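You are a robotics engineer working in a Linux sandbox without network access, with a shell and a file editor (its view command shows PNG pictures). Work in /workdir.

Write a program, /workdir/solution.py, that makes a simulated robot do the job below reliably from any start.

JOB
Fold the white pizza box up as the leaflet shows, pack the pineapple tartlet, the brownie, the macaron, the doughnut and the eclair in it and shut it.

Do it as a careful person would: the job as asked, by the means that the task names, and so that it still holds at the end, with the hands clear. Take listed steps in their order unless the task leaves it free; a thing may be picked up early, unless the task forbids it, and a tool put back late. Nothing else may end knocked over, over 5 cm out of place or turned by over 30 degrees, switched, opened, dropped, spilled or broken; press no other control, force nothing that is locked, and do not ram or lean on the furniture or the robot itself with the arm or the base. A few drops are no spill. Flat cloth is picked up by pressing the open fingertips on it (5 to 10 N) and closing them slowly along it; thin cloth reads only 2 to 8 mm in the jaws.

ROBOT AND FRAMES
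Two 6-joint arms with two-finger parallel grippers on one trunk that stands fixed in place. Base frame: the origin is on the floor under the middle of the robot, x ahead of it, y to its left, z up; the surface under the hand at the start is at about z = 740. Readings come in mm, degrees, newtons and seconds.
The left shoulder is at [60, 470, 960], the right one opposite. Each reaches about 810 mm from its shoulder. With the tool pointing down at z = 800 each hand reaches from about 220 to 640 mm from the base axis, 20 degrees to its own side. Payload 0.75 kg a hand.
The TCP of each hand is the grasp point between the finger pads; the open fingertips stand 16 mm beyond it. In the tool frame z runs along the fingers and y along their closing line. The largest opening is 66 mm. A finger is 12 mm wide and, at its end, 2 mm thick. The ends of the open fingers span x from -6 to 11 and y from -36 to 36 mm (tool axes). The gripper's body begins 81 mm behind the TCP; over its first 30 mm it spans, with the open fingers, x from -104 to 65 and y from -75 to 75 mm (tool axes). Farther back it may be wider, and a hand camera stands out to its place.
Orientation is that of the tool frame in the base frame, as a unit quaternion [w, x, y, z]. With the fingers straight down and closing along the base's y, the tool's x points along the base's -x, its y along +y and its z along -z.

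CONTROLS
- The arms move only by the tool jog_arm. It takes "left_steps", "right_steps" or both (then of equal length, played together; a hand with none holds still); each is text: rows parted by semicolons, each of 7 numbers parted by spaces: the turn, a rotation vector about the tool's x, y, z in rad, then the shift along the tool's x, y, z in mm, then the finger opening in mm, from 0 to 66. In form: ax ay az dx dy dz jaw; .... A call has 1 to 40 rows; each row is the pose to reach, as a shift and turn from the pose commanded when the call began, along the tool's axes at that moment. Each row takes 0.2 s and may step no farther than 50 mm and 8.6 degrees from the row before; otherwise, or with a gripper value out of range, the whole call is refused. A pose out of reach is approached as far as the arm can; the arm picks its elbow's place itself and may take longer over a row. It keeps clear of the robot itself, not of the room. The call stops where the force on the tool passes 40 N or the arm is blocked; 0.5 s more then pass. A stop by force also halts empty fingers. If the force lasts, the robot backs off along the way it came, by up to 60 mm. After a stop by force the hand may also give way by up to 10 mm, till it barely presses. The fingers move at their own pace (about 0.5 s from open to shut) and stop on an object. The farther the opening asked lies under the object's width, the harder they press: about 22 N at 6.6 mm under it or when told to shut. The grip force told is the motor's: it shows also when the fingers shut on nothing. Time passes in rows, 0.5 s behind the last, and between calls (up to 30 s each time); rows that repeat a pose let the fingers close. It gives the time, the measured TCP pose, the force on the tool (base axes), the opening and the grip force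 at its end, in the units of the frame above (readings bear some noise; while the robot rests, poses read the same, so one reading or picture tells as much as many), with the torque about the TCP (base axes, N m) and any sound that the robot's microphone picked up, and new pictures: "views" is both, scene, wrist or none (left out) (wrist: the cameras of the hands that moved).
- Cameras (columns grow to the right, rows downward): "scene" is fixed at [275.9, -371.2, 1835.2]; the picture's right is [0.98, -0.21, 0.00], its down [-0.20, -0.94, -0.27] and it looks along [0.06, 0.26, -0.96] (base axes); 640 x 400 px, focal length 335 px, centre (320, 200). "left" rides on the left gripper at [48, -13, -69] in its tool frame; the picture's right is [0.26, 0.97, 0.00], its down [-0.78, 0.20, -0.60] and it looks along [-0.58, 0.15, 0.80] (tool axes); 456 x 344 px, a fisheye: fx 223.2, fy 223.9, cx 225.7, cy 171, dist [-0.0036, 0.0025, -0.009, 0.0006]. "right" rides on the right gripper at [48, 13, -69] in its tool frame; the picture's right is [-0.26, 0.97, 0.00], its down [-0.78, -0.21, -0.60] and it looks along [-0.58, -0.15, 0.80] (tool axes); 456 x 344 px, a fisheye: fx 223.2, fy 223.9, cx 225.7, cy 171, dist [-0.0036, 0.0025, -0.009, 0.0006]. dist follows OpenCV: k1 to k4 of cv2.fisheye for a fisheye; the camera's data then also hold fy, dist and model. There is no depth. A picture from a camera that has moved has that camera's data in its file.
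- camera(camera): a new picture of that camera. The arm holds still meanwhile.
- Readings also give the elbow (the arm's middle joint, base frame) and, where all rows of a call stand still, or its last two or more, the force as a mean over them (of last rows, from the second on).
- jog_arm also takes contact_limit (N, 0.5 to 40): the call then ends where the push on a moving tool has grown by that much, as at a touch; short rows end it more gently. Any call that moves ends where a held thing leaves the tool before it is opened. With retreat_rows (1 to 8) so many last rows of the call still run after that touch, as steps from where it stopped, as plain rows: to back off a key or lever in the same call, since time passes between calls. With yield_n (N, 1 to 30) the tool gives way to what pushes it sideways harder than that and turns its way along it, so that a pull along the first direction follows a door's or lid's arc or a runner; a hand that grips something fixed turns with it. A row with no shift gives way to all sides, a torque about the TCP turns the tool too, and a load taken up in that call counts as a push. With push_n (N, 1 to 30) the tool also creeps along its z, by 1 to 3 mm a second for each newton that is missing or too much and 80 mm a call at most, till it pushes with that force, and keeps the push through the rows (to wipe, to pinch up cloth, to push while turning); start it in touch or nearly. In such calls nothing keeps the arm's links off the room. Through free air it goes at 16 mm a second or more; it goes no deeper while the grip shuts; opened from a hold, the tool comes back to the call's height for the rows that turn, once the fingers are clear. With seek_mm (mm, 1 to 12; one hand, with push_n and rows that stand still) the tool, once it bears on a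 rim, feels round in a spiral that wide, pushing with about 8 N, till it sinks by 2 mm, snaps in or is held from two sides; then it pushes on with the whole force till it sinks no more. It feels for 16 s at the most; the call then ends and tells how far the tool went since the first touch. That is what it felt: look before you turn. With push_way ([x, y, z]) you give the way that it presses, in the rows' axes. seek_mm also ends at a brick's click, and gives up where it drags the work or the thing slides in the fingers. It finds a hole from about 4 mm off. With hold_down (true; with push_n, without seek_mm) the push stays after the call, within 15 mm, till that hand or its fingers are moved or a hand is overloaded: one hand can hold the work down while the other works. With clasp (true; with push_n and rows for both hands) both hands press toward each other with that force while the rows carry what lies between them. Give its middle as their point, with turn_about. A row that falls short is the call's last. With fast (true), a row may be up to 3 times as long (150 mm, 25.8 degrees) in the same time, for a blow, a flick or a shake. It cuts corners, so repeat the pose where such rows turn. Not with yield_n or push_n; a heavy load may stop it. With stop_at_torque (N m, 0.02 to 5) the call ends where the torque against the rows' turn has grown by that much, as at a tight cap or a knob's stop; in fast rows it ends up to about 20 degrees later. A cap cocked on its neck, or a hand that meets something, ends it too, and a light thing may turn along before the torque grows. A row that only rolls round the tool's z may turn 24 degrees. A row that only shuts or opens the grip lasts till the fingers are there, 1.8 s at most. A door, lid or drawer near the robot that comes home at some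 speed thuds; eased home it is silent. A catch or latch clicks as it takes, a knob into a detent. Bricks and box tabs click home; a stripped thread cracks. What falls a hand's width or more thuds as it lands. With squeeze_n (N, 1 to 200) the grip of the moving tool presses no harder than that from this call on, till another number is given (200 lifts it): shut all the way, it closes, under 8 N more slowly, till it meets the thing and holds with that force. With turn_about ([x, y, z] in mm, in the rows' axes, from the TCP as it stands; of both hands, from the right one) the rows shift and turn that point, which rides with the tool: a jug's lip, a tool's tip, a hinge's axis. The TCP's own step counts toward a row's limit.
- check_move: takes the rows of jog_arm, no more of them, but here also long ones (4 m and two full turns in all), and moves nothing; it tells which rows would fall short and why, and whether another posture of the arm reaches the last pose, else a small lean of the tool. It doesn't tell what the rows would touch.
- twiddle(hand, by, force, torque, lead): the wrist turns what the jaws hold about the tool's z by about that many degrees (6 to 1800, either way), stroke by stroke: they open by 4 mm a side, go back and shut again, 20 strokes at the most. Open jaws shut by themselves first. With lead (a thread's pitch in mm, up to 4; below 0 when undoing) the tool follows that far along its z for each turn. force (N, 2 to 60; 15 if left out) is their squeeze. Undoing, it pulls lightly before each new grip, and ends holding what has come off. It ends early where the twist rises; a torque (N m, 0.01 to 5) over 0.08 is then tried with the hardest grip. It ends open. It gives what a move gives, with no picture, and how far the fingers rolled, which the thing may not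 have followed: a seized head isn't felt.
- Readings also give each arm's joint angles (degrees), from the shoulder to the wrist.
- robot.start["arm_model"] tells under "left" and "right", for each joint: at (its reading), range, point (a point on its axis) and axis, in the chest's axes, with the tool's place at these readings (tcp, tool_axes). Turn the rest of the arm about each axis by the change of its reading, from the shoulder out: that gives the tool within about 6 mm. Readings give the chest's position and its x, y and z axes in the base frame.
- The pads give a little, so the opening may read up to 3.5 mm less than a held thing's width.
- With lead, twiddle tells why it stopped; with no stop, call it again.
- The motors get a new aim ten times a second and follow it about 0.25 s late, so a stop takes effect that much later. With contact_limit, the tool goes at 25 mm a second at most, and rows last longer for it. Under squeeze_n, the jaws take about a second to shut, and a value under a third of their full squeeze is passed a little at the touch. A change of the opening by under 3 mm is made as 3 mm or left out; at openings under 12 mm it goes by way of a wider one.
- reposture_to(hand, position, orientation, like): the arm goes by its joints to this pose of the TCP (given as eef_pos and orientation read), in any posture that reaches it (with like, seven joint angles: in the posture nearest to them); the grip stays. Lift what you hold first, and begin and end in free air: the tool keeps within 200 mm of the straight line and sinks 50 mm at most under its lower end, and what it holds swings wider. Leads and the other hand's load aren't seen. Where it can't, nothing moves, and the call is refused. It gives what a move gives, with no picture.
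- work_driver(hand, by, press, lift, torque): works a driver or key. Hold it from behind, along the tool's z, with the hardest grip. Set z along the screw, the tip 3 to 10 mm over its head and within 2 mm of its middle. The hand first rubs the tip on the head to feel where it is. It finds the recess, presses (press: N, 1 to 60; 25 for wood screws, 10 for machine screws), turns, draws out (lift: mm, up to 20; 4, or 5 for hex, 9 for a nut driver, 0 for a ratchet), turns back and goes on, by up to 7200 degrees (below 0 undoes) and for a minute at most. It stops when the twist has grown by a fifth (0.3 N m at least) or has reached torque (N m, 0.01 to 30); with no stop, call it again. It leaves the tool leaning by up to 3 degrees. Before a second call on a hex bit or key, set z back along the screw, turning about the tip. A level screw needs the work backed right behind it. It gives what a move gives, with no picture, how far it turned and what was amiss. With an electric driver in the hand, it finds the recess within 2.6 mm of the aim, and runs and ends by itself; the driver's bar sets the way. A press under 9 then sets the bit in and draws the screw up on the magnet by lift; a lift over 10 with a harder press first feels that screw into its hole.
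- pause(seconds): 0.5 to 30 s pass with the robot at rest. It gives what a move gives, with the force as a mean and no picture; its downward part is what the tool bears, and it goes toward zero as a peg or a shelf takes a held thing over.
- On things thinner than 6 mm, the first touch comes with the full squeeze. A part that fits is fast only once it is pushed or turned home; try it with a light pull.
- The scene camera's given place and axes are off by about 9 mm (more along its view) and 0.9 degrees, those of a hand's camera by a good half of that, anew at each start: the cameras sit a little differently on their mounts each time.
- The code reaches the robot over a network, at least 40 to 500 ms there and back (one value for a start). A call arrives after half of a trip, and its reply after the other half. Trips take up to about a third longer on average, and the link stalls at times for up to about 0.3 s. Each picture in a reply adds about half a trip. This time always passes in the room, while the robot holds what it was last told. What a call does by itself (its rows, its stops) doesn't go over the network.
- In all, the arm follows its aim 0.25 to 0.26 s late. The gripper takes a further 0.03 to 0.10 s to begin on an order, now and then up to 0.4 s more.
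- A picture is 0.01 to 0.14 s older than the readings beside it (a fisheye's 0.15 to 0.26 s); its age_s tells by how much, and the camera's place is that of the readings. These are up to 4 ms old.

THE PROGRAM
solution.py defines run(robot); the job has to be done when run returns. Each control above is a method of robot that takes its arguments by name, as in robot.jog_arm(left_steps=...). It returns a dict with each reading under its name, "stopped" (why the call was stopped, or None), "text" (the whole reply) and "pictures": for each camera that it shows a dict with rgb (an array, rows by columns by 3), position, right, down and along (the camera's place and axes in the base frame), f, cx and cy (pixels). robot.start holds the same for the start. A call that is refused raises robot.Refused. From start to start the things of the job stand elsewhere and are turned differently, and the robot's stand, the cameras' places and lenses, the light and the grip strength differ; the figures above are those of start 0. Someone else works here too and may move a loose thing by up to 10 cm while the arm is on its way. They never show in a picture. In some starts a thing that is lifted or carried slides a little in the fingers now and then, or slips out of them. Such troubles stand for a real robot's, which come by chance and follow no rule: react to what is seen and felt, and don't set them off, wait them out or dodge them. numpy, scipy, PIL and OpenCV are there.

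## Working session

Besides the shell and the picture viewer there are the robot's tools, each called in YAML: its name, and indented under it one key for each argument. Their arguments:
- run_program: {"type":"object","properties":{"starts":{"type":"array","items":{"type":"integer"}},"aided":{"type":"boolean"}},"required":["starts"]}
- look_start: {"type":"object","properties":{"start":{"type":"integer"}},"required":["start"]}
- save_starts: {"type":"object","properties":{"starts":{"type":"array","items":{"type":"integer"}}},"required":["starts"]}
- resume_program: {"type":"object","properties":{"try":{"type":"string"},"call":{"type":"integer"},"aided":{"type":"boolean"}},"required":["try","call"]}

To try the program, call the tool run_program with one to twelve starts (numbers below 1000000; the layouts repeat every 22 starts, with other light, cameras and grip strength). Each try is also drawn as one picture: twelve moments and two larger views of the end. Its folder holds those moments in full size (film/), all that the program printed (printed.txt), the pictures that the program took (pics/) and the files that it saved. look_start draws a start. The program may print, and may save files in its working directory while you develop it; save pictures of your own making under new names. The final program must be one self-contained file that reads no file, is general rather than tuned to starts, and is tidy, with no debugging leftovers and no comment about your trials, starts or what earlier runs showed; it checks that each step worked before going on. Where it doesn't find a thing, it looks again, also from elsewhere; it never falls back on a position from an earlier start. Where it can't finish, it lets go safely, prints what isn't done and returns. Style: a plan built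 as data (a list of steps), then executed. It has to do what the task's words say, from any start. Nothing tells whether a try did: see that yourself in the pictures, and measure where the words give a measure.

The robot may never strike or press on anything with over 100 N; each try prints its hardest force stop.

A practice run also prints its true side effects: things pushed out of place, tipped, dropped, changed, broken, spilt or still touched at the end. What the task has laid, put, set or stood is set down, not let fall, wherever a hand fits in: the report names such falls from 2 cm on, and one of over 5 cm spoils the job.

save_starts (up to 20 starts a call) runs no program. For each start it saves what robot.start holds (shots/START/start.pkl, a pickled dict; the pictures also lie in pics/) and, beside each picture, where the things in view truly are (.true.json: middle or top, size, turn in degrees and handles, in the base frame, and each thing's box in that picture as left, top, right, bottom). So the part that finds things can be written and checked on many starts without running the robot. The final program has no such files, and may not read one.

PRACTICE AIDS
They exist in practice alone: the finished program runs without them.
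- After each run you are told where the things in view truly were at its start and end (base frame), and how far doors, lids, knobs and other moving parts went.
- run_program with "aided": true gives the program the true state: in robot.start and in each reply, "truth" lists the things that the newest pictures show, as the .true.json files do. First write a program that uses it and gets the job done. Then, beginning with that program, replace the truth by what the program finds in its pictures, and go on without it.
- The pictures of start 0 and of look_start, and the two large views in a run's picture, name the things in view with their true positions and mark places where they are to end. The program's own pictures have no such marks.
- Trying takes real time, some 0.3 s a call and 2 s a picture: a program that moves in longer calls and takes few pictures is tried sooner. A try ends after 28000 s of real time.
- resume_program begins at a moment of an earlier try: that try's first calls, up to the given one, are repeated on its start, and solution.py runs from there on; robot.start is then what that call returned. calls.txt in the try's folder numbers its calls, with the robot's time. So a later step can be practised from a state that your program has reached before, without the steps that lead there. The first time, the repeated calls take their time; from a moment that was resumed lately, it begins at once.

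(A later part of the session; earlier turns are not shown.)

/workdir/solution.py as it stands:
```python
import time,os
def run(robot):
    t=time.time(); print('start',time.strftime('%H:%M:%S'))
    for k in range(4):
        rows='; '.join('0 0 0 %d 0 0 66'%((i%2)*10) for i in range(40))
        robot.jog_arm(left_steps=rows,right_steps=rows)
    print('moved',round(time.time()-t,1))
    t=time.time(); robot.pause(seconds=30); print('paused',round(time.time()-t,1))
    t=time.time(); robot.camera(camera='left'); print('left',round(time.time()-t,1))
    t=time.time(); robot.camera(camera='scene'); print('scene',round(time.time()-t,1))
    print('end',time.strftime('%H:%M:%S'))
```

```bash
cd /workdir && for f in flap pack e3 e19 e22 e23 e25 e26; do echo "#### $f"; cat src/$f.py; done; cat dry.py lab.py
```

```text
#### flap
class Flap:
    """A flap that one hand works on, at a station of its crease. Lengths go outward from the crease, and up."""
    def __init__(s,rig,name,side,at,heading,length,roll,tilt=0.,most=50.):
        s.rig,s.name,s.side,s.at,s.heading,s.length,s.roll,s.tilt,s.most=rig,name,side,at,heading,length,roll,tilt,most
        s.inner=-np.sign(roll)
    @property
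    def angle(s): return s.rig.world.angles[s.name]
    def way(s,out,up,lean,jaw,finger,inward=0.,down=0.,**kw):
        A=s.rig.axes@rz(s.heading)
        return Way(s.rig.at(*s.at,up)+A[:,0]*out,A@ry(-lean)@rx(s.tilt)@aimed(0,0,s.roll),jaw,finger,A@[-inward,0,-down],**kw)
    def pin(s,lean,jaw,inward=0.,down=19.,inset=8.,**kw): return s.way(-inset,CARD+1.8*max(0,sin(lean)),lean,jaw,s.inner,inward,down,**kw)
    def over(s): return s.pin(-3,min(66,20+s.length*cos(s.angle)),down=0).plus([0,0,25+max(0,s.length*sin(s.angle)-15)],rest=2)
    def stroke(s):
        rig,arm,angle=s.rig,s.rig.arm[s.side],s.angle; move=lambda path,**kw:rig.move(**{s.side:path},**kw)
        inset=9. if angle<15 else 5.; span=inset+s.length*cos(angle); wide=min(66,span+12); pin=lambda *a,**kw:s.pin(*a,inset=inset,**kw)
        leans=np.r_[-2.5,-2,-1.5,-.5,1:min(s.most,31):2.5] if angle<3 else np.linspace(2,s.most,13)
        move([pin(-3,wide,down=0).plus([0,0,5]),pin(-3,wide,down=0,speed=25),pin(-3,wide)])
        move(pin(-3,span-1,5,pinch=True,rest=3),squeeze_n=12 if angle<15 else 20); tell(rig,'pinch',s.side[0],(s.name,))
        move([pin(x,arm.width-1,10,pinch=True) for x in leans]); tell(rig,leans[-1],s.side[0],(s.name,))
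        lean=leans[-1]; rest=max(angle,sprung(lean+angle+6)); rig.world.expect(10,**{s.name:rest}); wide=min(66,span+12)
        move([pin(lean,min(66,arm.width+20),down=14),pin(lean*.6,wide,down=8),pin(5,wide,down=0).plus([0,0,4]),s.over()],squeeze_n=200,views='wrist')
        rig.world.loosen(6,1.5,0); glance(rig); tell(rig,'open %.0f'%rest,'',(s.name,))
    def push(s,th,push=0.,down=0.,off=0.,**kw):
        """The outer finger behind the flap at this angle: its pad on the edge at first, later its tip on the face."""
        along,normal=np.array([cos(th),sin(th)]),np.array([-sin(th),cos(th)]); edge=s.length*along-CARD/2*normal+[0,CARD/2]
        slope=max(81.4,th); deep=min(13,(edge[1]-1)/sin(slope)) if th<90 else 13
        out,up=edge-deep*np.array([cos(slope),sin(slope)])
        return s.way(out+off,up+.8,-3,45,-s.inner,push*sin(th),down-push*cos(th),**kw)
    def flatten(s,top):
        rig,start=s.rig,s.angle; move=lambda path,**kw:rig.move(**{s.side:path},**kw)
        move([s.push(start,off=7).but(at=s.push(start,off=7).at+[0,0,25]),s.push(start,off=7,speed=60)]+[s.push(a,min(3,(a-start)*.3),speed=60) for a in np.linspace(start,100,9)]); tell(rig,100,s.side[0],(s.name,))
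        move([s.push(a,3,speed=60) for a in np.arange(115,top-5,15)]+[s.push(top,3,6*(top>170),speed=40,rest=5)]); tell(rig,'flat',s.side[0],(s.name,))
        rest=sprung(top-3); move([s.push(a) for a in np.linspace(top,rest,5)[1:]]+[s.push(rest-8,off=3),s.push(rest-8,off=3).plus([0,0,40],rest=2)],views='wrist')
        rig.world.expect(6,**{s.name:rest}); rig.world.loosen(5,1.5,0); glance(rig); tell(rig,'off','',(s.name,))
    def fold(s,top=176):
        s.rig.move(**{s.side:travel(s.rig,s.side,s.over())},views='wrist'); glance(s.rig)
        for _ in range(4):
            if s.angle>29: break
            try: s.stroke()
            except Stopped: s.rig.move(**{s.side:s.over()},squeeze_n=200,views='wrist'); s.rig.world.loosen(8,2,0); s.rig.world.expect(15,**{s.name:s.angle+10}); glance(s.rig)
        else: raise Trouble(s.name+' would not rise')
        s.flatten(top)
def lid_way(rig,back,lid,**kw):
    rise=back+lid; R=rig.axes@aimed(90,np.interp(rise,[90,170],[50,32]),90)
    return against(rig,'lid',dict(back=back,lid=lid),(0,-361.3+np.interp(rise,[5,30,63,90],[5,15,40,70])),R,**kw)
def lip_way(rig,back,lid,jaw,**kw):
    W=rig.world; tilt=min(30,.6*(back+lid)); A,t=frames(W.pose,dict(back=back,lid=lid,lip=90+tilt-back-lid))['lip']
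    return Way(A@[0,-361.3-24,0]+t,rig.axes@aimed(-90,tilt,-90),jaw,**kw)
def wing_way(rig,back,lid,jaw,**kw):
    A,t=frames(rig.world.pose,dict(back=back,lid=lid,wingN=99))['wingN']
    return Way(A@[-97-26,-290,0]+t,rig.axes@rx(-.45*(back+lid))@aimed(180,0,-90),jaw,**kw)
def shut_way(rig,back,lid,**kw):
    rise=back+lid; R=rig.axes@aimed(90,48,90)
    return against(rig,'lid',dict(back=back,lid=lid),(0,-361.3+np.interp(rise,[45,105,155],[14,60,130])),R,**kw)
def corner_way(rig,lid,lip,back=87,**kw):
    """Both fingertips astride the lid's front edge, one on the lid and one on the lip."""
    F=frames(rig.world.pose,dict(back=back,lid=lid,lip=lip)); place=lambda n,v:F[n][0]@[0,v,-CARD/2]+F[n][1]
    a,b=rig.local(place('lid',-361.3+28)),rig.local(place('lip',-361.3-21))
    R=rig.axes@aimed(-90,np.degrees(np.arctan2(a[2]-b[2],b[1]-a[1])),-90)
    return Way(rig.at(*a),R,np.linalg.norm(a-b),int(np.sign(R[:,1]@rig.axes@(a-b))),**kw)
#### pack
class Sweet:
    """A pastry: its size, its spot in the box, the turn after which it looks the same (0: round), and where it stands."""
    def __init__(s,name,length,width,height,spot,step):
        s.name,s.length,s.width,s.height,s.spot,s.step=name,length,width,height,spot,step; s.foot=None; s.yaw=0.
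    def solid(s):
        ring=[(cos(a)*s.length/2,sin(a)*s.width/2) for a in range(0,360,30)] if not s.step else [(a*s.length/2,b*s.width/2) for a in (-1,1) for b in (-1,1)]
        return Solid(np.array([(*p,z) for p in ring for z in (0,s.height)])),rz(s.yaw),s.foot
def sweets():
    return [Sweet('pineapple tartlet',49,49,25,(-40,-57),0),Sweet('brownie',40,40,22,(-40,4),90),Sweet('macaron',42,42,24,(-40,60),0),
            Sweet('doughnut',56,56,21,(40,-49),0),Sweet('eclair',80,28,22,(42,40),180)]
CARRY_TILT,GRIP_HEIGHT=12.,8.
LEAFLET=[(Solid(block((595,900),(-100,500),(740,1010)),20.),np.eye(3),np.zeros(3))]
def grasp(rig,sweet,others):
    """The way to take a pastry that keeps the hand farthest from everything else."""
    arm=rig.arm['left']; around=[o.solid() for o in others if o.foot is not None]; best=None
    for heading in (sweet.yaw+np.arange(0,360,sweet.step or 15)):
        w=Way(sweet.foot+[0,0,GRIP_HEIGHT],aimed(heading,CARRY_TILT),min(66,sweet.width+18))
        try: q=[arm.joints(w.plus([0,0,z])) for z in (0,65)][0]
        except Trouble: continue
        hand=arm_solids(rig.world,'left',q,w.jaw); turn=abs((heading-rig.world.pose[2]+90+180)%360-180)
        merit=gap(hand[:2],around,12)[0]+gap(hand,LEAFLET+PLATFORM,25)[0]/2-turn/30-max(0,abs(q[5])-140)/3-max(0,q[4]-110)/2
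        if best is None or merit>best[0]: best=merit,w
    if best is None: raise Trouble(f'the {sweet.name} is out of reach')
    return best[1]
def pack(rig,sweet,others):
    arm=rig.arm['left']; take=grasp(rig,sweet,others)
    rig.move(left=travel(rig,'left',take.plus([0,0,70],rest=2)),views='wrist'); tell(rig,sweet.name,'l',())
    rig.move(left=take.plus([0,0,28],rest=2),views='wrist'); miss=(arm.here().at-arm.way().at)*[1,1,0]
    rig.move(left=take.plus(-miss*.7,speed=40,rest=1)); tell(rig,'down','l',())
    rig.move(left=arm.way().but(jaw=sweet.width,pinch=True,rest=6),squeeze_n=4); tell(rig,'shut','l',()); height=arm.here().at[2]-sweet.foot[2]
    put=Way(rig.at(*sweet.spot,CARD+height),rig.axes@aimed(-90,CARRY_TILT),sweet.width,pinch=True,speed=50)
    high=lambda w,**kw:w.plus([0,0,TABLE+64+height-w.at[2]],**kw)
    rig.move(left=[high(arm.way(),speed=80),high(put,speed=150,rest=1)],views='wrist',sliding=0); tell(rig,'over','l',())
    rig.move(left=put.plus([0,0,-1.5],rest=1),sliding=0); tell(rig,'put','l',())
    free=arm.way().but(jaw=min(66,sweet.width+9),pinch=False,rest=2)
    rig.move(left=[free,free.plus([0,0,70],rest=2)],views='wrist',squeeze_n=200)
    sweet.foot,sweet.yaw=rig.at(*sweet.spot,CARD),rig.world.pose[2]+90
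    print(*[(t['name'][:5],ints(rig.local(np.array(t['centre']))),t['tilt']) for t in rig.last.get('truth',[]) if t['name']==sweet.name])
def true_sweets(start):
    import json
    S=sweets(); T={t['name']:t for c in ('scene','left','right') for t in json.load(open(f'/workdir/shots/{start}/pics/000_{c}.true.json'))['things']}
    for s in S: s.foot=np.r_[T[s.name]['centre'][:2],744.]+[*GAUGE[:2],0]; s.yaw=T[s.name]['yaw']+90
    return S
#### e3
def run(robot):
    rig=Rig(robot); W=rig.world; L,R=rig.arm['left'],rig.arm['right']
    T=true_state(robot.start); print(T); W.x[36:39]=T['pose'][0],T['pose'][1],T['pose'][3]
    for k in ('left','right'):
        print(W.see_fingers(k,Cam(robot.start['pictures'][k]),rig.arm[k].width),W.x[W.PART[k]])
    for k in rig.arm: rig.sync(k)
    c=np.r_[W.pose[:2],0]
    looks=[((-70,190,850),-50,25,0,66,(-70,-260,850),40,10,0,66),
           ((30,160,830),-60,30,80,40,(40,-170,830),60,25,-80,40),
           ((-60,130,820),-40,10,-30,66,(-60,-190,820),50,5,20,66)]
    for a,h,t,r,j,a2,h2,t2,r2,j2 in looks:
        o=rig.move(views='wrist',left=Way(c+a,aimed(h,t,r),j,free=True,rest=2),right=Way(c+a2,aimed(h2,t2,r2),j2,free=True,rest=2))
        for k in rig.arm:
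            cam=Cam(o['pictures'][k]); a=rig.arm[k]; f=W.see_fingers(k,cam,a.width)
            cams,ms=W.see([(k,cam,a.q)],(24,14,8,4,3)); print(k,f,len(ms[0]['weight']),ms[0]['weight'].mean(),W.x[W.PART[k]],W.pose)
    print(np.sqrt(np.diag(W.P)))
    say(rig); print(o.keys()); save(rig,'s1'); print(os.getcwd(),os.listdir('.'),os.path.exists('/workdir/dev.py'))
#### e19
def run(robot):
    rig=resumed(robot,37,62); W=rig.world; W.expect(3,sideN=69); N=('front','top','inner','fearN','fearF','sideN','sideF')
    rig.move(right=[rig.arm['right'].way().plus([0,0,70]),Way([480,-230,860],aimed(0,0,90),45,free=True)])
    hold(rig,'left',holding(rig,'left',0,80,-60,(.2,-.45)))
    for n in ('sideF','sideN'): set_side(rig,n,-80); save(rig,n)
    for n in ('bearN','bearF'): fold_ear(rig,n,'right',170,1); save(rig,n)
    let_go(rig,'left'); rig.move(left=Way([330,130,860],aimed(-90,20,-90),0,free=True))
    spot=holding(rig,'right',0,-45,90,(0,.5)); hold(rig,'right',spot); slide_box(rig,'right',spot,np.array([403,-84.]))
    for n in 'NF': fold_ear(rig,'fear'+n,'left',170,1); right_side(rig,'side'+n,'left',88); save(rig,n)
    pinch_lift(rig,'left',(22,164.4),90,48.7,0,30,tilt=-14,roll=90,first=True); W.loosen(4,1,0); W.expect(3,inner=6); glance(rig); tell(rig,'lifted','l',N); save(rig)
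    W.expect(2,inner=true_state(rig.last).get('inner',5.5)); way=preroll_way(rig); w=way(W.angles['inner'],off=3); z=w.R[:,2]
    rig.move(left=travel(rig,'left',w.plus(-z*22)))
    hold(rig,'right',Way(rig.at(-5,128,CARD+1.5),rig.axes@aimed(90,45,90),0),18); tell(rig,'hold','r',N)
    rig.move(left=w.but(speed=40)); tell(rig,'under','l',N)
    for part in np.array_split(np.linspace(W.angles['inner'],144,21),3):
        ways=[way(x,push=2,speed=60) for x in part]; ways[-1].rest=10*(part[-1]>140); rig.move(left=ways); tell(rig,int(part[-1]),'l',N)
    rig.move(left=[way(x,off=o) for x,o in ((120,0),(95,1),(70,4))]+[way(66,off=4).plus(-z*30,rest=2)],views='wrist')
    W.loosen(3,1,0); W.expect(5,top=33,inner=35); glance(rig); tell(rig,'rolled','',N); save(rig)
    roll=W.angles['top']+W.angles['inner']
    hold(rig,'right',holding(rig,'right',0,-45,90,(0,.5)),20)
    rig.move(left=travel(rig,'left',corner_way(rig,0,roll,35,off=10).plus([0,0,3]))+[corner_way(rig,0,roll,35,speed=40)]); tell(rig,'corner','l',N)
    rig.move(left=[corner_way(rig,th,roll,np.interp(th,[5,40],[35,50]),speed=50) for th in (3,6,10,15,20,30,40)]); tell(rig,40,'l',N)
    rig.move(left=[front_way(rig,th,roll,40,50,speed=50) for th in (50,60,70,80,87)],views='wrist'); tell(rig,87,'l',N); save(rig)
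    if true_state(rig.last).get('front',80)<70: return
    for part in ([75,90],[105],[120],[135],[150],[165],[180]):
        rig.move(left=[roll_way(rig,np.interp(x,[100,170],[87,90]),x,speed=40) for x in part],views='wrist' if part[-1] in (135,180) else 'none'); tell(rig,part[-1],'l',N)
    save(rig)
    rig.move(left=rig.arm['left'].way().but(pinch=True,rest=4),squeeze_n=200); tell(rig,'pinch','l',N)
    rig.move(left=rig.arm['left'].way().but(pinch=False,jaw=40,rest=3),views='wrist'); tell(rig,'open','l',N); save(rig)
#### e22
def run(robot):
    rig=resumed(robot,47,102); W=rig.world; N=('front','top','inner','fearN','fearF','sideN','sideF')
    fold_ear(rig,'fearF','left',165,1); right_side(rig,'sideF','left',88); save(rig)
    pinch_lift(rig,'left',(22,164.4),90,48.7,0,30,tilt=-14,roll=90,first=True); W.loosen(4,1,0); W.expect(3,inner=6); glance(rig); tell(rig,'lifted','l',N); save(rig)
    W.expect(2,inner=true_state(rig.last).get('inner',5.5))
    way=raise_front(rig); rig.move(right=rig.arm['right'].way().but(force=(0,0,-20)))
    w=way(0,off=3); z=w.R[:,2]
    rig.move(left=travel(rig,'left',w.plus(-z*22))+[w.but(speed=40)]); tell(rig,'under','l',N)
    for part in np.array_split(np.linspace(0,88,17),2):
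        rig.move(left=[way(x,push=1,speed=60) for x in part]); tell(rig,part[-1],'l',N)
    rig.move(left=[way(x,c,off=o) for x,c,o in ((75,.7,0),(60,.4,2),(45,0,5))]+[way(42,0,off=5).plus(-z*40,rest=2)],views='wrist'); tell(rig,'rest','l',N)
    W.loosen(3,1,0); W.expect(5,front=41,top=3,inner=9); glance(rig); save(rig)
    if true_state(rig.last).get('front',40)<25: return
    w=roll_way(rig,42,10,off=10); z=w.R[:,2]
    rig.move(left=[w.plus([0,45,30]),w.plus([0,25,0]),w.but(speed=60)]); tell(rig,'ready','l',N)
    for part in ([(55,20,8),(70,28,8),(85,36,8),(88,60,5),(88,80,4),(88,100,3)],[(89,120,2),(89,140,1)],[(90,155,0),(90,170,0)],[(90,180,0)]):
        rig.move(left=[roll_way(rig,*x,speed=40) for x in part]); tell(rig,part[-1],'lr',N)
    grip=Way(rig.at(0,103.2,16),rig.axes@ry(-12)@aimed(-90,0,-90),10,pinch=True,rest=4)
    rig.move(left=grip,squeeze_n=200); tell(rig,'pinch','lr',N)
    rig.move(left=grip.but(pinch=False,jaw=22,rest=3),views='wrist'); tell(rig,'open','l',N); save(rig)
    if true_state(rig.last).get('inner',80)<75: return
    W.expect(1,front=90,top=90,inner=90,fearN=90,fearF=90,sideN=90,sideF=90)
    let_go(rig,'right'); rig.move(left=grip,squeeze_n=15)
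    W.x[36:39]=415,12,0; grip=Way(rig.at(0,103.2,17),rig.axes@ry(-12)@aimed(-90,0,-90),10,pinch=True,speed=70,rest=1)
    rig.move(left=grip); rig.move(left=[grip.but(pinch=False,jaw=30,rest=2),grip.plus([0,0,80],pinch=False,jaw=30,rest=2)],squeeze_n=200,views='wrist'); W.loosen(5,3,0); glance(rig)
    rig.move(right=Way([420,-270,850],aimed(0,0,90),45,free=True))
    hold(rig,'left',Way(rig.at(0,-125,CARD+1),rig.axes@ry(-10)@aimed(-90,35,-90),0),18); tell(rig,'hold','l',N); save(rig)
    Flap(rig,'wingN','right',(-97,-235),180,43.8,-90).fold(); save(rig)
    Flap(rig,'wingF','right',(97,-295),0,43.8,-90,most=45).fold(); save(rig)
    Flap(rig,'lip','right',(0,-361.3),-90,43.7,-90).fold(12); save(rig)
    N=('back','lid','lip','wingN','wingF','bearN','bearF')
    hold(rig,'left',holding(rig,'left',0,30,-90,(0,-.3)),18)
    rig.move(right=travel(rig,'right',lip_way(rig,0,0,34,speed=50))); rig.move(right=lip_way(rig,0,0,3,pinch=True,rest=3),squeeze_n=20)
< truncated lines 188-208 >
...=resumed(robot,50,126); W=rig.world; N=('front','top','inner','fearN','fearF','sideN','sideF')
    R=rig.axes@ry(-12)@aimed(-90,0,-90); outer=int(np.sign(rig.axes[:,1]@R[:,1])); way=lambda v,z,jaw,tilt=0,**kw:Way(rig.at(0,v,z),rig.axes@ry(-12)@aimed(-90,tilt,-90),jaw,outer,**kw)
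    z=15
    rig.move(left=[way(111,z+8,40,3,speed=40),way(111,z,44,4,force=(0,0,-2),speed=40,rest=1)]); tell(rig,'deep','l',N)
    rig.move(left=[way(109,z,jaw,5,force=(0,0,-2),rest=1) for jaw in (32,22,15)]); tell(rig,15,'l',N)
    for k in range(3):
        rig.move(left=way(108.5,z,10,6,pinch=True,rest=3)); tell(rig,'pinch','l',N)
        rig.move(left=way(108.5,z,10,-6,pinch=True,rest=2)); tell(rig,-6,'l',N)
        rig.move(left=[way(110,z,20,-4,rest=1),way(110,z,20,6)]); tell(rig,'open','l',N); T=true_state(rig.last)
    done=T.get('inner',0)+T.get('top',0)>172 and T['top']>79
    save(rig)
    if not done: return
    grip=Way(rig.at(0,103.2,17),R,10,pinch=True,rest=4)
    if true_state(rig.last).get('inner',80)<75: return
    W.expect(1,front=90,top=90,inner=90,fearN=90,fearF=90,sideN=90,sideF=90)
    let_go(rig,'right'); rig.move(left=grip,squeeze_n=15)
    W.x[36:39]=415,12,0; grip=Way(rig.at(0,103.2,17),rig.axes@ry(-12)@aimed(-90,0,-90),10,pinch=True,speed=70,rest=1)
    rig.move(left=grip); rig.move(left=[grip.but(pinch=False,jaw=30,rest=2),grip.plus([0,0,80],pinch=False,jaw=30,rest=2)],squeeze_n=200,views='wrist'); W.loosen(5,3,0); glance(rig)
    if true_state(rig.last).get('front',90)<80: return
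    rig.move(right=Way([420,-270,850],aimed(0,0,90),45,free=True))
    hold(rig,'left',Way(rig.at(0,-125,CARD+1),rig.axes@ry(-10)@aimed(-90,35,-90),0),18); tell(rig,'hold','l',N); save(rig)
    Flap(rig,'wingN','right',(-97,-235),180,43.8,-90).fold(); save(rig)
    Flap(rig,'wingF','right',(97,-295),0,43.8,-90,most=45).fold(); save(rig)
    Flap(rig,'lip','right',(0,-361.3),-90,43.7,-90).fold(12); save(rig)
    N=('back','lid','lip','wingN','wingF','bearN','bearF')
    hold(rig,'left',holding(rig,'left',0,30,-90,(0,-.3)),18)
    rig.move(right=travel(rig,'right',lip_way(rig,0,0,34,speed=50))); rig.move(right=lip_way(rig,0,0,3,pinch=True,rest=3),squeeze_n=20)
    rig.move(right=[lip_way(rig,b,b*.27,3,pinch=True) for b in np.linspace(5,52,8)]); tell(rig,'lifted','r',N)
    rig.move(right=[lip_way(rig,b,b*.2,3,pinch=True) for b in (40,30,22)]); w=lip_way(rig,22,4,40,rest=2)
    rig.move(right=[w,w.plus([0,0,50],rest=2)],squeeze_n=200,views='both'); W.expect(8,back=10,lid=0); glance(rig); tell(rig,'free','',N); save(rig)
    b=W.angles['back']; l=W.angles['lid']; w=lid_way(rig,b,l,off=3); z=w.R[:,2]
    rig.move(right=[w.plus([0,-60,110],free=True),w.plus([0,-40,10]),w.but(speed=50)]); tell(rig,'under','r',N)
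    for part in np.array_split(np.linspace(b,91,12),2):
        rig.move(right=[lid_way(rig,x,np.interp(x,[b,b+15,90],[l,8,15])) for x in part]); tell(rig,int(part[-1]),'r',N)
    rig.move(right=[lid_way(rig,x,4,off=o) for x,o in ((75,0),(60,0),(45,2),(30,6))],views='both'); tell(rig,'rest','',N); save(rig)
    let_go(rig,'left'); grip=Way(rig.at(0,103.2,30),rig.axes@aimed(-90,12,-90),34); rig.move(left=travel(rig,'left',grip)); rig.move(left=grip.but(jaw=10,pinch=True,rest=3))
    rig.move(right=[lid_way(rig,*x) for x in ((45,4),(60,8),(75,10),(90,15),(92,25),(92,35))]); tell(rig,35,'r',N)
    rig.move(left=[grip.but(rest=2),grip.plus([0,0,30]),grip.plus([0,60,35]),Way(rig.at(0,125,35),rig.axes@aimed(-90,35,-90),0),Way(rig.at(0,112,25),rig.axes@aimed(-90,35,-90),0)]); tell(rig,'stop','l',N)
    for part in ((45,55),(63,70),(75,80),(85,90)):
        rig.move(right=[lid_way(rig,91,x,speed=60) for x in part],views='both' if part[0]==75 else 'none'); tell(rig,part[-1],'r',N)
    for seconds in (1,30,30,30):
        rig.move(right=lid_way(rig,90,90,push=8,rest=2)); rig.got(robot.pause(seconds=seconds)); tell(rig,'held','r',N)
        rig.move(right=[lid_way(rig,90,x,speed=40) for x in (85,75,60)],views='scene'); tell(rig,'free','r',N)
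        rig.move(right=[lid_way(rig,90,x,speed=60) for x in (70,80,85,90)]); save(rig)
    rig.move(right=lid_way(rig,90,90).plus([0,-40,120]),left=rig.arm['left'].way().plus([0,30,80]),views='both'); tell(rig,'end','',N)
#### e25
def run(robot):
    rig=resumed(robot,53,167); W=rig.world
    N=('back','lid','lip','wingN','wingF','bearN','bearF')
    Flap(rig,'lip','right',(0,-361.3),-90,43.7,-90).fold(138); save(rig)
    hold(rig,'left',Way(rig.at(0,35,CARD+1),rig.axes@aimed(-90,15,-90),0),18)
    rig.move(right=travel(rig,'right',wing_way(rig,0,0,46,speed=50))); rig.move(right=wing_way(rig,0,0,3,pinch=True,rest=6),squeeze_n=12); tell(rig,'pinched','r',N)
    rig.move(right=[wing_way(rig,b,b*.2,3,pinch=True) for b in np.linspace(5,66,8)]); tell(rig,'lifted','r',N)
    if rig.arm['right'].width<.5: return
    rig.move(right=[wing_way(rig,b,b*.1,3,pinch=True) for b in (50,35,20)]); w=wing_way(rig,20,0,40,rest=2)
    rig.move(right=[w,w.plus([0,0,50],rest=2)],squeeze_n=200,views='wrist'); W.expect(6,back=14,lid=-2); glance(rig); tell(rig,'free','',N); cheat(rig,False)
    b=W.angles['back']; l=W.angles['lid']; w=lid_way(rig,b,l,off=3)
    rig.move(right=[w.plus([0,-75,110],free=True),w.plus([0,-55,10]),w.but(speed=50)]); tell(rig,'under','r',N)
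    rig.move(right=[lid_way(rig,x,np.interp(x,[b,b+15,90],[l,8,15])) for x in np.linspace(b,91,12)]); tell(rig,91,'r',N)
    rig.move(right=[lid_way(rig,x,4,off=o) for x,o in ((75,0),(60,0),(45,2),(25,6))],views='wrist'); tell(rig,'rest','',N); W.expect(5,back=33,lid=2)
    let_go(rig,'left'); save(rig); S=true_sweets(10)
    for s in S: pack(rig,s,[o for o in S if o is not s])
    W.loosen(4,2,0); glance(rig); save(rig)
    top=Way(rig.at(0,103,54),rig.axes@aimed(-90,22,-90),0); hold(rig,'left',top,15); tell(rig,'top','l',N+('top',))
    rig.move(right=[shut_way(rig,22,0,off=8)]+[shut_way(rig,*x) for x in ((35,0),(45,4),(60,8),(75,10),(90,15),(92,25),(92,35))]); tell(rig,35,'r',N)
    rig.move(left=[top,top.plus([0,25,15]),Way(rig.at(0,170,110),rig.axes@aimed(-90,20,-90),40)])
    rig.move(right=[shut_way(rig,91,x,speed=60) for x in (45,55,63,70)]); tell(rig,70,'r',N)
    W.expect(6,back=84,lid=54)
    stop=Way(rig.at(0,-109.5,40),rig.axes@aimed(90,48,90),0)
    rig.move(right=[shut_way(rig,88,55,off=3),shut_way(rig,80,45,off=15),stop.plus(rig.axes@[0,-40,50]),stop.plus(rig.axes@[0,-20,0]),stop.but(speed=30,rest=2)],views='wrist'); tell(rig,'stop','r',N)
    W.expect(6,back=84,lid=54); W.loosen(5,1,0); glance(rig); save(rig)
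    w=corner_way(rig,42,62); rig.move(left=[w.plus([0,50,40],free=True),w.plus([0,0,15]),w]+[corner_way(rig,*x,speed=60) for x in ((52,64),(60,68))]); tell(rig,'astride','l',N)
    for part in (((64,80),(68,95)),((72,110),(74,118)),((78,120),(83,118))):
        rig.move(left=[corner_way(rig,*x,speed=40) for x in part]); tell(rig,part[-1],'lr',N)
    w=rig.arm['left'].way(); rig.move(left=[w.plus(rig.axes@[0,22,2],speed=40),w.plus(rig.axes@[0,45,40],rest=2)],views='wrist'); tell(rig,'in','l',N)
    W.expect(4,back=89,lid=85,lip=90)
    press=Way(rig.at(0,70,53.8),rig.axes@aimed(-90,15,-90),0)
    rig.move(left=[press.plus([0,0,55]),press.but(speed=50),press.but(force=(0,0,-5),rest=3)]); tell(rig,'pressed','l',N)
    rig.move(left=[press,press.plus([0,40,120],rest=2)],right=[stop.plus(rig.axes@[0,-30,0]),stop.plus(rig.axes@[0,-60,120])],views='both'); tell(rig,'end','',N)
    rig.got(robot.pause(seconds=20)); rig.got(robot.camera(camera='scene')); tell(rig,'later','',N)
#### e26
def run(robot):
    rig=resumed(robot,57,224); W=rig.world; N=('back','lid','lip','wingN','wingF')
    top=Way(rig.at(0,103,54),rig.axes@aimed(-90,22,-90),0); hold(rig,'left',top,15); tell(rig,'top','l',N+('top',))
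    rig.move(right=[shut_way(rig,22,0,off=8)]+[shut_way(rig,*x) for x in ((35,0),(45,4),(60,8),(75,10),(90,15),(92,25),(92,35))]); tell(rig,35,'r',N)
    rig.move(left=[top,top.plus([0,25,15]),Way(rig.at(0,170,150),rig.axes@aimed(-90,20,-90),45)])
    rig.move(right=[shut_way(rig,91,x,speed=60) for x in (45,55,62)]); tell(rig,62,'r',N)
    W.expect(3,back=90,lid=62); w=corner_way(rig,60,50,90)
    rig.move(left=[w.plus([0,25,35]),w.plus([0,0,10]),w.but(speed=50),corner_way(rig,68,50,speed=50)],views='wrist'); tell(rig,'astride','l',N)
    stop=Way(rig.at(0,-111.5,38),rig.axes@aimed(90,48,90),0)
    rig.move(right=[shut_way(rig,91,62,off=12),stop.plus(rig.axes@[0,-10,70]),stop.plus(rig.axes@[0,-22,10]),stop.but(speed=30,rest=2)],views='wrist'); tell(rig,'stop','r',N)
    push=lambda f:rig.axes@[0,-f,0]
    for part in (((68,70,0),(69,95,2)),((70,112,3),(72,124,3)),((78,124,3),(82,122,3))):
        rig.move(left=[corner_way(rig,a,b,speed=40,force=push(f)) for a,b,f in part]); tell(rig,part[-1],'lr',N)
    w=rig.arm['left'].way().but(force=(0,0,0)); flat=w.but(R=rig.axes@aimed(-90,3,-90),jaw=46)
    rig.move(left=[w.but(jaw=46,R=rig.axes@aimed(-90,25,-90)),flat]); tell(rig,'in','l',N)
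    press=flat.but(at=rig.at(0,68,53.8),speed=40)
    rig.move(left=[press,press.but(force=(0,0,-6),rest=3)]); tell(rig,'pressed','l',N)
    rig.move(left=[press,press.plus([0,0,30],rest=3)]); tell(rig,'up','l',N)
    rig.move(left=[press.plus([0,20,60]),Way(rig.at(0,160,130),rig.axes@aimed(-90,25,-90),66,rest=2)],right=[stop.plus(rig.axes@[0,-30,0]),stop.plus(rig.axes@[0,-60,120])],views='both'); tell(rig,'end','',N)
    rig.got(robot.pause(seconds=20)); rig.move(left=rig.arm['left'].way(),views='both'); tell(rig,'later','',N)
"""Runs solution.py on ideal arms without pictures and prints the least gaps."""
import sys,pickle,numpy as np,os,traceback
os.makedirs('/tmp/dry',exist_ok=True); os.chdir('/tmp/dry')
g={'__name__':'dry'}; exec(compile(open('/workdir/solution.py').read(),'solution.py','exec'),g)
globals().update({k:v for k,v in g.items() if not k.startswith('__')})
LIMIT=float(sys.argv[1]) if len(sys.argv)>1 else 12
class Dry:
    class Refused(Exception): pass
    def __init__(s): s.start=pickle.load(open('/workdir/shots/10/start.pkl','rb')); s.t=0; s.rig=None; s.calls=0; s.pics=0
    def reply(s):
        o=dict(s.start,t=s.t,stopped=None,text='',pictures={})
        for k,a in s.rig.arm.items():
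            o[k+'_joint angles']=list(np.insert(a.goal,2,0)); o[k+'_eef_pos']=list(fk(k,a.goal)[0]); o[k+'_width']=max(a.jaw,0)
        return o
    def jog_arm(s,views='none',**kw):
        s.calls+=1; n=max(len(kw[k].split(';')) for k in kw if k.endswith('_steps')); s.t+=n*.2+.8; s.pics+=views!='none'; return s.reply()
    def camera(s,camera): return dict(s.reply(),pictures={camera:s.start['pictures'][camera]})
    def __getattr__(s,k): return lambda **kw:s.reply()
robot=Dry(); _init=Rig.__init__
def init(s,r): _init(s,r); robot.rig=s
Rig.__init__=init
_resumed=g['resumed']
def resumed2(r,run,call):
    import glob
    rig=Rig(Counted(r,call)); restore(rig,pickle.load(open(glob.glob(f'/workdir/runs/{run:03d}_*')[0]+f'/st{call}.pkl','rb'))); rig.got(r.reply()); return rig
g['resumed']=resumed2
for n in ('tell','save','cheat'): g[n]=lambda *a,**k:None
def glance(rig,*a,**k):
    W=rig.world; i=np.arange(W.BOX.start,W.BOX.stop); W.P[i,:]=0; W.P[:,i]=0; W.P[i,i]=1; return dict(share=1.)
g['glance']=glance
_rows=Arm.rows; log={}
def rows(s,steps): log[s.side]=steps; return _rows(s,steps)
Arm.rows=rows
_jog=Dry.jog_arm
def jog(s,**kw):
    rig=s.rig; W=rig.world; worst={}; n=max(len(v) for v in log.values())
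    box=box_solids(W.pose,{**W.angles,**getattr(rig,'assumed',{})})
    for i in list(range(0,n,2))+[n-1]:
        S={k:arm_solids(W,k,*((log[k][i][0],log[k][i][2]) if k in log else (a.goal,a.jaw))) for k,a in rig.arm.items()}
        def note(key,d,what):
            if d<LIMIT and (key not in worst or d<worst[key][0]): worst[key]=(round(float(d)),what,f'{i}/{n}')
        for k in log:
            aim=arm_solids(W,k,log[k][i][1],log[k][i][2])
            d,a,b=gap(aim,PLATFORM,30); note(k+' platform-18',d-18 if a is not None else 99,a is not None and PARTS[a])
            note(k+' table',min((x.points@R.T+t)[:,2].min() for x,R,t in S[k][2:])-TABLE,'')
            d,a,b=gap(S[k][2:],box,LIMIT); note(k+' body',d,a is not None and PARTS[a+2]+'/'+NAMES[b])
            if len(sys.argv)>2:
                for j,nm in enumerate(NAMES):
                    d,a,b=gap(S[k][:2],box[j:j+1],4)
                    if a is not None: note(k+' '+nm,d,PARTS[a])
            q=ik(k,*fk(k,log[k][i][1]),log[k][i][1]); note(k+' q3aim-16',q[2]-16 if q is not None else -99,''); note(k+' q5aim',min(q[4]-5,126-q[4]+8) if q is not None else -99,'')
        d,a,b=gap(S['left'],S['right'],LIMIT+15); note('hands-15',d-15,a is not None and PARTS[a]+'/'+PARTS[b])
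    f=[x for x in traceback.extract_stack() if x.filename=='solution.py' and x.name not in ('move','call')]
    if worst: print(s.calls,f[-1].name,f[-1].lineno,*[f'| {k} {v[0]} {v[1]} {v[2]}' for k,v in worst.items()])
    log.clear(); return _jog(s,**kw)
Dry.jog_arm=jog
g['run'](robot); print('time',round(robot.t),'calls',robot.calls,'pics',robot.pics)
"""Offline helpers on top of the core modules."""
import sys,json,pickle,glob,os,time
os.environ.setdefault('OMP_NUM_THREADS','1'); os.environ.setdefault('OPENBLAS_NUM_THREADS','1')
from PIL import Image
for _f in sorted(glob.glob('/workdir/core/*.py')): exec(compile(open(_f).read(),_f,'exec'),globals())
np.set_printoptions(precision=1,suppress=True,linewidth=170)
def start(i): return pickle.load(open(f'/workdir/shots/{i%22}/start.pkl','rb'))
def truth(i):
    return {t['name'].replace('white pizza ',''):t for c in ['scene','left','right'] for t in json.load(open(f'/workdir/shots/{i%22}/pics/000_{c}.true.json'))['things']}
def true_pose(i): t=truth(i)['box']; return np.array([*t['centre'][:2],t['yaw']%360-180])
def sheet(ims,cols,out='/workdir/v/a.png',scale=1.0):
    ims=[cv2.resize(i,None,fx=scale,fy=scale,interpolation=cv2.INTER_CUBIC if scale>1 else cv2.INTER_AREA) if scale!=1 else i for i in ims]
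    h=max(i.shape[0] for i in ims); w=max(i.shape[1] for i in ims)
    W=np.zeros((h*((len(ims)+cols-1)//cols),w*cols,3),np.uint8)
    for k,i in enumerate(ims): W[h*(k//cols):h*(k//cols)+i.shape[0],w*(k%cols):w*(k%cols)+i.shape[1]]=i
    Image.fromarray(W).save(out)
def rundir(n,s='*'): return glob.glob(f'/workdir/runs/{int(n):03d}_start{s}')[0]
def png(path): return np.array(Image.open(path).convert('RGB'))
def label(im,text): im=im.copy(); cv2.putText(im,text,(4,16),0,.55,(255,255,0),2); return im
def draw(picture,pose,angles,col=(255,0,0),im=None,scale=1):
    im=cv2.resize(picture.rgb,None,fx=scale,fy=scale,interpolation=cv2.INTER_CUBIC) if im is None else im
    for o in outlines(pose,angles):
        for a,b in zip(o,np.roll(o,-1,0)):
            P=np.linspace(a,b,max(2,int(length(a-b)/4))); P=P[(P-picture.eye)@picture.R[:,2]>5]
            for x,y in (picture.project(P)+.5)*scale-.5:
                if 0<=x<im.shape[1]-1 and 0<=y<im.shape[0]-1: im[int(round(y)),int(round(x))]=col
    return im
```

```bash
cd /workdir && sed -n 1,14p src/e23.py; cat src/hand.py; grep -n "matq\|def reaching\|^DOWN\|^LIM" src/*.py | head; cat runs/053_start10/printed.txt | head -40; cat runs/058_start10/printed.txt
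```

```text
def run(robot):
    rig=resumed(robot,50,126); W=rig.world; N=('front','top','inner','fearN','fearF','sideN','sideF')
    R=rig.axes@ry(-12)@aimed(-90,0,-90); outer=int(np.sign(rig.axes[:,1]@R[:,1])); way=lambda v,z,jaw,tilt=0,**kw:Way(rig.at(0,v,z),rig.axes@ry(-12)@aimed(-90,tilt,-90),jaw,outer,**kw)
    z=15
    rig.move(left=[way(111,z+8,40,3,speed=40),way(111,z,44,4,force=(0,0,-2),speed=40,rest=1)]); tell(rig,'deep','l',N)
    rig.move(left=[way(109,z,jaw,5,force=(0,0,-2),rest=1) for jaw in (32,22,15)]); tell(rig,15,'l',N)
    for k in range(3):
        rig.move(left=way(108.5,z,10,6,pinch=True,rest=3)); tell(rig,'pinch','l',N)
        rig.move(left=way(108.5,z,10,-6,pinch=True,rest=2)); tell(rig,-6,'l',N)
        rig.move(left=[way(110,z,20,-4,rest=1),way(110,z,20,6)]); tell(rig,'open','l',N); T=true_state(rig.last)
    done=T.get('inner',0)+T.get('top',0)>172 and T['top']>79
    save(rig)
    if not done: return
    grip=Way(rig.at(0,103.2,17),R,10,pinch=True,rest=4)
from scipy.spatial import ConvexHull
from functools import lru_cache
def block(x,y,z): return np.array([(a,b,c) for a in x for b in y for c in z],float)
class Solid:
    """A convex body: its faces, and points along its edges."""
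    def __init__(s,corners,step=6.):
        h=ConvexHull(corners); s.faces=np.unique(h.equations.round(5),axis=0)
        on=np.abs(corners@s.faces[:,:3].T+s.faces[:,3])<.02
        s.points=np.vstack([np.linspace(corners[i],corners[j],2+int(np.linalg.norm(corners[i]-corners[j])/step))
                            for i in h.vertices for j in h.vertices if i<j and (on[i]&on[j]).sum()>1])
        s.middle=corners.mean(0); s.size=np.linalg.norm(corners-s.middle,axis=1).max()
def gap(A,B,far=40.):
    """The least distance between two lists of (solid, rotation, shift), with the pair's numbers."""
    best=(far,None,None)
    for i,a in enumerate(A):
        for j,b in enumerate(B):
            if np.linalg.norm(a[1]@a[0].middle+a[2]-b[1]@b[0].middle-b[2])>a[0].size+b[0].size+best[0]: continue
            for (s,R,t),(s2,R2,t2) in ((a,b),(b,a)):
                d=(((s.points@R.T+t-t2)@R2)@s2.faces[:,:3].T+s2.faces[:,3]).max(1).min()
                if d<best[0]: best=(d,i,j)
    return best
FINGER=np.vstack([block((-1.8,7.8),(0,2.4),(15.6,)),block((-22,20),(5.5,27),(-42,)),block((-22,20),(8,38),(-81,))])
FINGERS=[Solid(FINGER,3.),Solid(FINGER*[1,-1,1],3.)]
PALM=[Solid(block((-28,28),(-75,75),(-112,-81))),Solid(block((-34,34),(-34,34),(-225,-112)),12.),Solid(block((-112,-30),(-23,23),(-140,-96))),Solid(block((28,65),(-28,28),(-100,-60)))]
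FOREARM=Solid(block((0,300),(-32,32),(-30,30)),12.)
PARTS=['finger+','finger-','rail','wrist','mount','camera','forearm']
def hand_solids(p,R,jaw): return [(f,R,p+R[:,1]*s*jaw/2) for f,s in zip(FINGERS,(1,-1))]+[(s,R,p) for s in PALM]
def arm_solids(world,side,q,jaw):
    c=world.x[world.PART[side]]; p,R,pts,ax=fk(side,q+c[:6],True); x=unit(pts[3]-pts[2])
    return hand_solids(p+c[6:9],R,jaw)+[(FOREARM,np.array([x,ax[2],np.cross(x,ax[2])]).T,pts[2]+c[6:9])]
SLABS={n:Solid(np.vstack([p['poly']+[0,0,z] for z in (-CARD/2,CARD/2)]),4.) for n,p in PANELS.items()}
def box_solids(pose,angles,names=NAMES):
    F=frames(pose,angles); return [(SLABS[n],*F[n]) for n in names]
PLATFORM=[(Solid(block((-100,170),(-610,610),(790,833)),10.),np.eye(3),np.zeros(3))]
src/arm.py:80:        a=s.arm[side]; p,R=fk(side,a.q); s.got(s.robot.reposture_to(hand=side,position=[float(x) for x in p],orientation=matq(R)))
src/arm0.py:34:        a=s.arm[side]; s.got(s.r.reposture_to(hand=side,position=[float(x) for x in p],orientation=matq(R))); a.qc=ik(side,p,R,a.q); a.qd=a.q.copy()
src/common.py:1:def reaching(side,p,roll=0.):
src/e9.py:1:def reaching(side,p,roll=0.):
src/kin.py:11:def matq(R):
src/kin.py:17:DOWN=np.diag([-1.,1,-1])
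src/kin.py:20:LIM=np.array([[-175,175],[-104,70],[2,178],[-175,175],[-105,126],[-175,175.]])
deep t350 |l 1,112,15 off 1,1,0 w44/44 g1 F 3,-4,6 P400,-86,2 front=88 top=90 inner=52 sideN=92 sideF=92
15 t352 |l -3,108,14 off -3,-1,-1 w18/15 g16 F 12,-22,-2 P400,-85,2 front=89 top=82 inner=85 sideN=91 sideF=91
pinch t353 |l -2,107,15 off -2,-1,0 w12/10 g30 F 11,-20,-3 P400,-85,2 front=89 top=71 inner=103 sideN=91 sideF=91
-6 t355 |l -3,108,16 off -3,-1,1 w9/10 g32 F -15,21,5 P400,-85,2 front=90 top=77 inner=104 sideN=91 sideF=92
open t356 |l 1,109,18 off 1,-1,3 w20/20 g0 F 10,-15,-6 P400,-85,2 front=90 top=78 inner=100 sideN=91 sideF=92
pinch t357 |l 1,107,18 off 1,-2,3 w9/10 g33 F 12,-17,-1 P400,-86,2 front=90 top=80 inner=101 sideN=91 sideF=91
-6 t359 |l -1,108,19 off -1,0,4 w9/10 g33 F -11,18,4 P399,-85,2 front=90 top=81 inner=99 sideN=91 sideF=91 heard: click, click
open t360 |l 2,110,18 off 2,0,3 w20/20 g0 F 10,-14,-4 P399,-85,2 front=90 top=81 inner=98 sideN=91 sideF=91
pinch t362 |l 3,107,19 off 3,-1,4 w9/10 g33 F 12,-18,-1 P400,-85,2 front=90 top=82 inner=98 sideN=91 sideF=91
-6 t363 |l 1,108,19 off 1,0,4 w9/10 g33 F -11,19,5 P399,-85,2 front=90 top=83 inner=98 sideN=91 sideF=91
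open t364 |l 1,110,18 off 1,0,3 w20/20 g0 F 9,-15,-5 P399,-85,2 front=90 top=82 inner=97 sideN=91 sideF=91
saved 137 
seen [413.4  11.4   0.5] top=90~1(82.7) inner=90~1(96.5) (28, 0.79) [411.0, 13.0, 742.0, 0.0, 0]
CORRECT top 90 82.7
CORRECT inner 90 96.5
hold t387 |l -2,-124,4 off -2,1,0 w0/0 g26 F 3,-3,19 P411,13,0 sideN=91 sideF=91
saved 143 
seen [414.2  10.6   0.6] (32, 0.85) [411.0, 13.0, 741.0, 0.0, 0]
pinch t395 |r -92,-235,2 off -4,0,0 w46/52 g9 F -11,-3,20 P410,13,0 wingN=0
28.5 t400 |r -92,-235,3 off -4,0,0 w44/46 g9 F -20,-5,17 P410,14,1 wingN=35
seen [413.6  10.4   1. ] wingN=9~2(11.9) (33, 0.82) [410.0, 14.0, 741.0, 1.0, 0]
open 12 t404 P410,14,1 wingN=12
pinch t409 |r -91,-237,3 off -3,-2,0 w46/51 g10 F -13,-6,22 P410,14,1 wingN=12
50.0 t412 |r -93,-237,5 off -5,-2,1 w39/46 g8 F -23,-7,17 P410,14,1 wingN=72
seen [414.6  11.5   1. ] wingN=37~2(33.0) (30, 0.8) [410.0, 14.0, 741.0, 1.0, 0]
open 31 t416 P410,14,1 wingN=33
100 t420 |r -97,-235,33 off -4,0,0 w46/45 g3 F -15,-9,7 P410,14,1 wingN=93
flat t424 |r -67,-235,7 off 0,0,1 w46/45 g1 F -3,-3,18 P410,15,1 wingN=172
seen [413.9  11.8   1.1] wingN=96~6(94.9) (24, 0.86) [409.0, 15.0, 741.0, 1.0, 0]
off t427 P409,15,1 wingN=95
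saved 155 
seen [412.9  12.5   1.1] wingN=96~6(94.9) (49, 0.7) [409.0, 15.0, 741.0, 1.0, 0]
pinch t439 |r 88,-296,3 off 0,-1,0 w51/52 g10 F 23,7,6 P409,15,1 wingF=0
28.5 t444 |r 86,-298,4 off -2,-3,0 w46/50 g7 F 17,3,7 P410,14,0 wingF=37
seen [414.   12.   -0.2] wingN=96~6(94.9) wingF=11~2(13.6) (51, 0.69) [410.0, 14.0, 741.0, 0.0, 0]
open 12 t448 P410,14,0 wingF=14
pinch t453 |r 89,-297,3 off 1,-2,0 w48/51 g10 F 16,2,7 P410,14,0 wingF=14
45.0 t457 |r 87,-300,5 off -1,-5,0 w39/47 g8 F 15,0,16 P412,13,-2 wingF=67
seen [416.3  10.8  -2.1] wingN=96~6(94.9) wingF=35~2(31.1) (49, 0.59) [413.0, 13.0, 741.0, -2.0, 0]
open 29 t461 P413,13,-2 wingF=31
top t664 |l -1,102,54 off -1,-1,0 w0/0 g25 F 2,-3,17 P412,19,-3 lid=4 lip=70 wingN=91 wingF=94 top=83
35 t670 |r 1,-37,147 off 1,1,3 w0/0 g25 F -9,-8,4 P412,19,-3 back=90 lid=36 lip=70 wingN=91 wingF=94
62 t675 |r 0,-39,93 off 0,0,4 w0/0 g26 F 2,2,6 P412,20,-3 back=90 lid=59 lip=70 wingN=91 wingF=94
astride t677 |l -2,47,131 off -2,-2,3 w45/46 g0 F 13,-16,0 P413,20,-3 back=90 lid=62 lip=70 wingN=91 wingF=94
stop t681 |r 0,-113,39 off 0,-2,1 w0/0 g27 F -8,-7,6 P413,20,-3 back=90 lid=62 lip=70 wingN=91 wingF=94
(69, 95, 2) t683 |l 0,51,129 off 0,0,4 w36/36 g0 F 11,-9,0 |r 0,-113,39 off 0,-1,1 w0/0 g26 F -7,-6,5 P413,16,-3 back=88 lid=68 lip=83 wingN=91 wingF=94
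(72, 124, 3) t684 |l 1,56,120 off 1,2,3 w24/26 g1 F 11,-5,-1 |r 1,-114,38 off 1,-2,0 w0/0 g25 F -7,-8,5 P413,16,-3 back=87 lid=71 lip=114 wingN=91 wingF=94
(82, 122, 3) t685 |l 0,64,88 off 0,1,1 w28/27 g1 F 2,1,5 |r 1,-114,38 off 1,-2,0 w0/0 g25 F -7,-7,5 P413,16,-3 back=87 lid=82 lip=110 wingN=91 wingF=94
in t687 |l -1,65,89 off -1,2,2 w46/46 g0 F -11,11,2 P413,17,-3 back=87 lid=81 lip=92 wingN=91 wingF=94
pressed t690 |l -2,71,48 off -2,3,-6 w46/46 g1 F 2,-3,5 P413,17,-3 back=89 lid=93 lip=87 wingN=91 wingF=94
up t693 |l 0,69,86 off 0,1,2 w46/46 g0 F -1,1,-7 P413,17,-3 back=89 lid=93 lip=87 wingN=91 wingF=94
end t696 back=89 lid=93 wingN=91
later t718 back=89 lid=93 wingN=91
```

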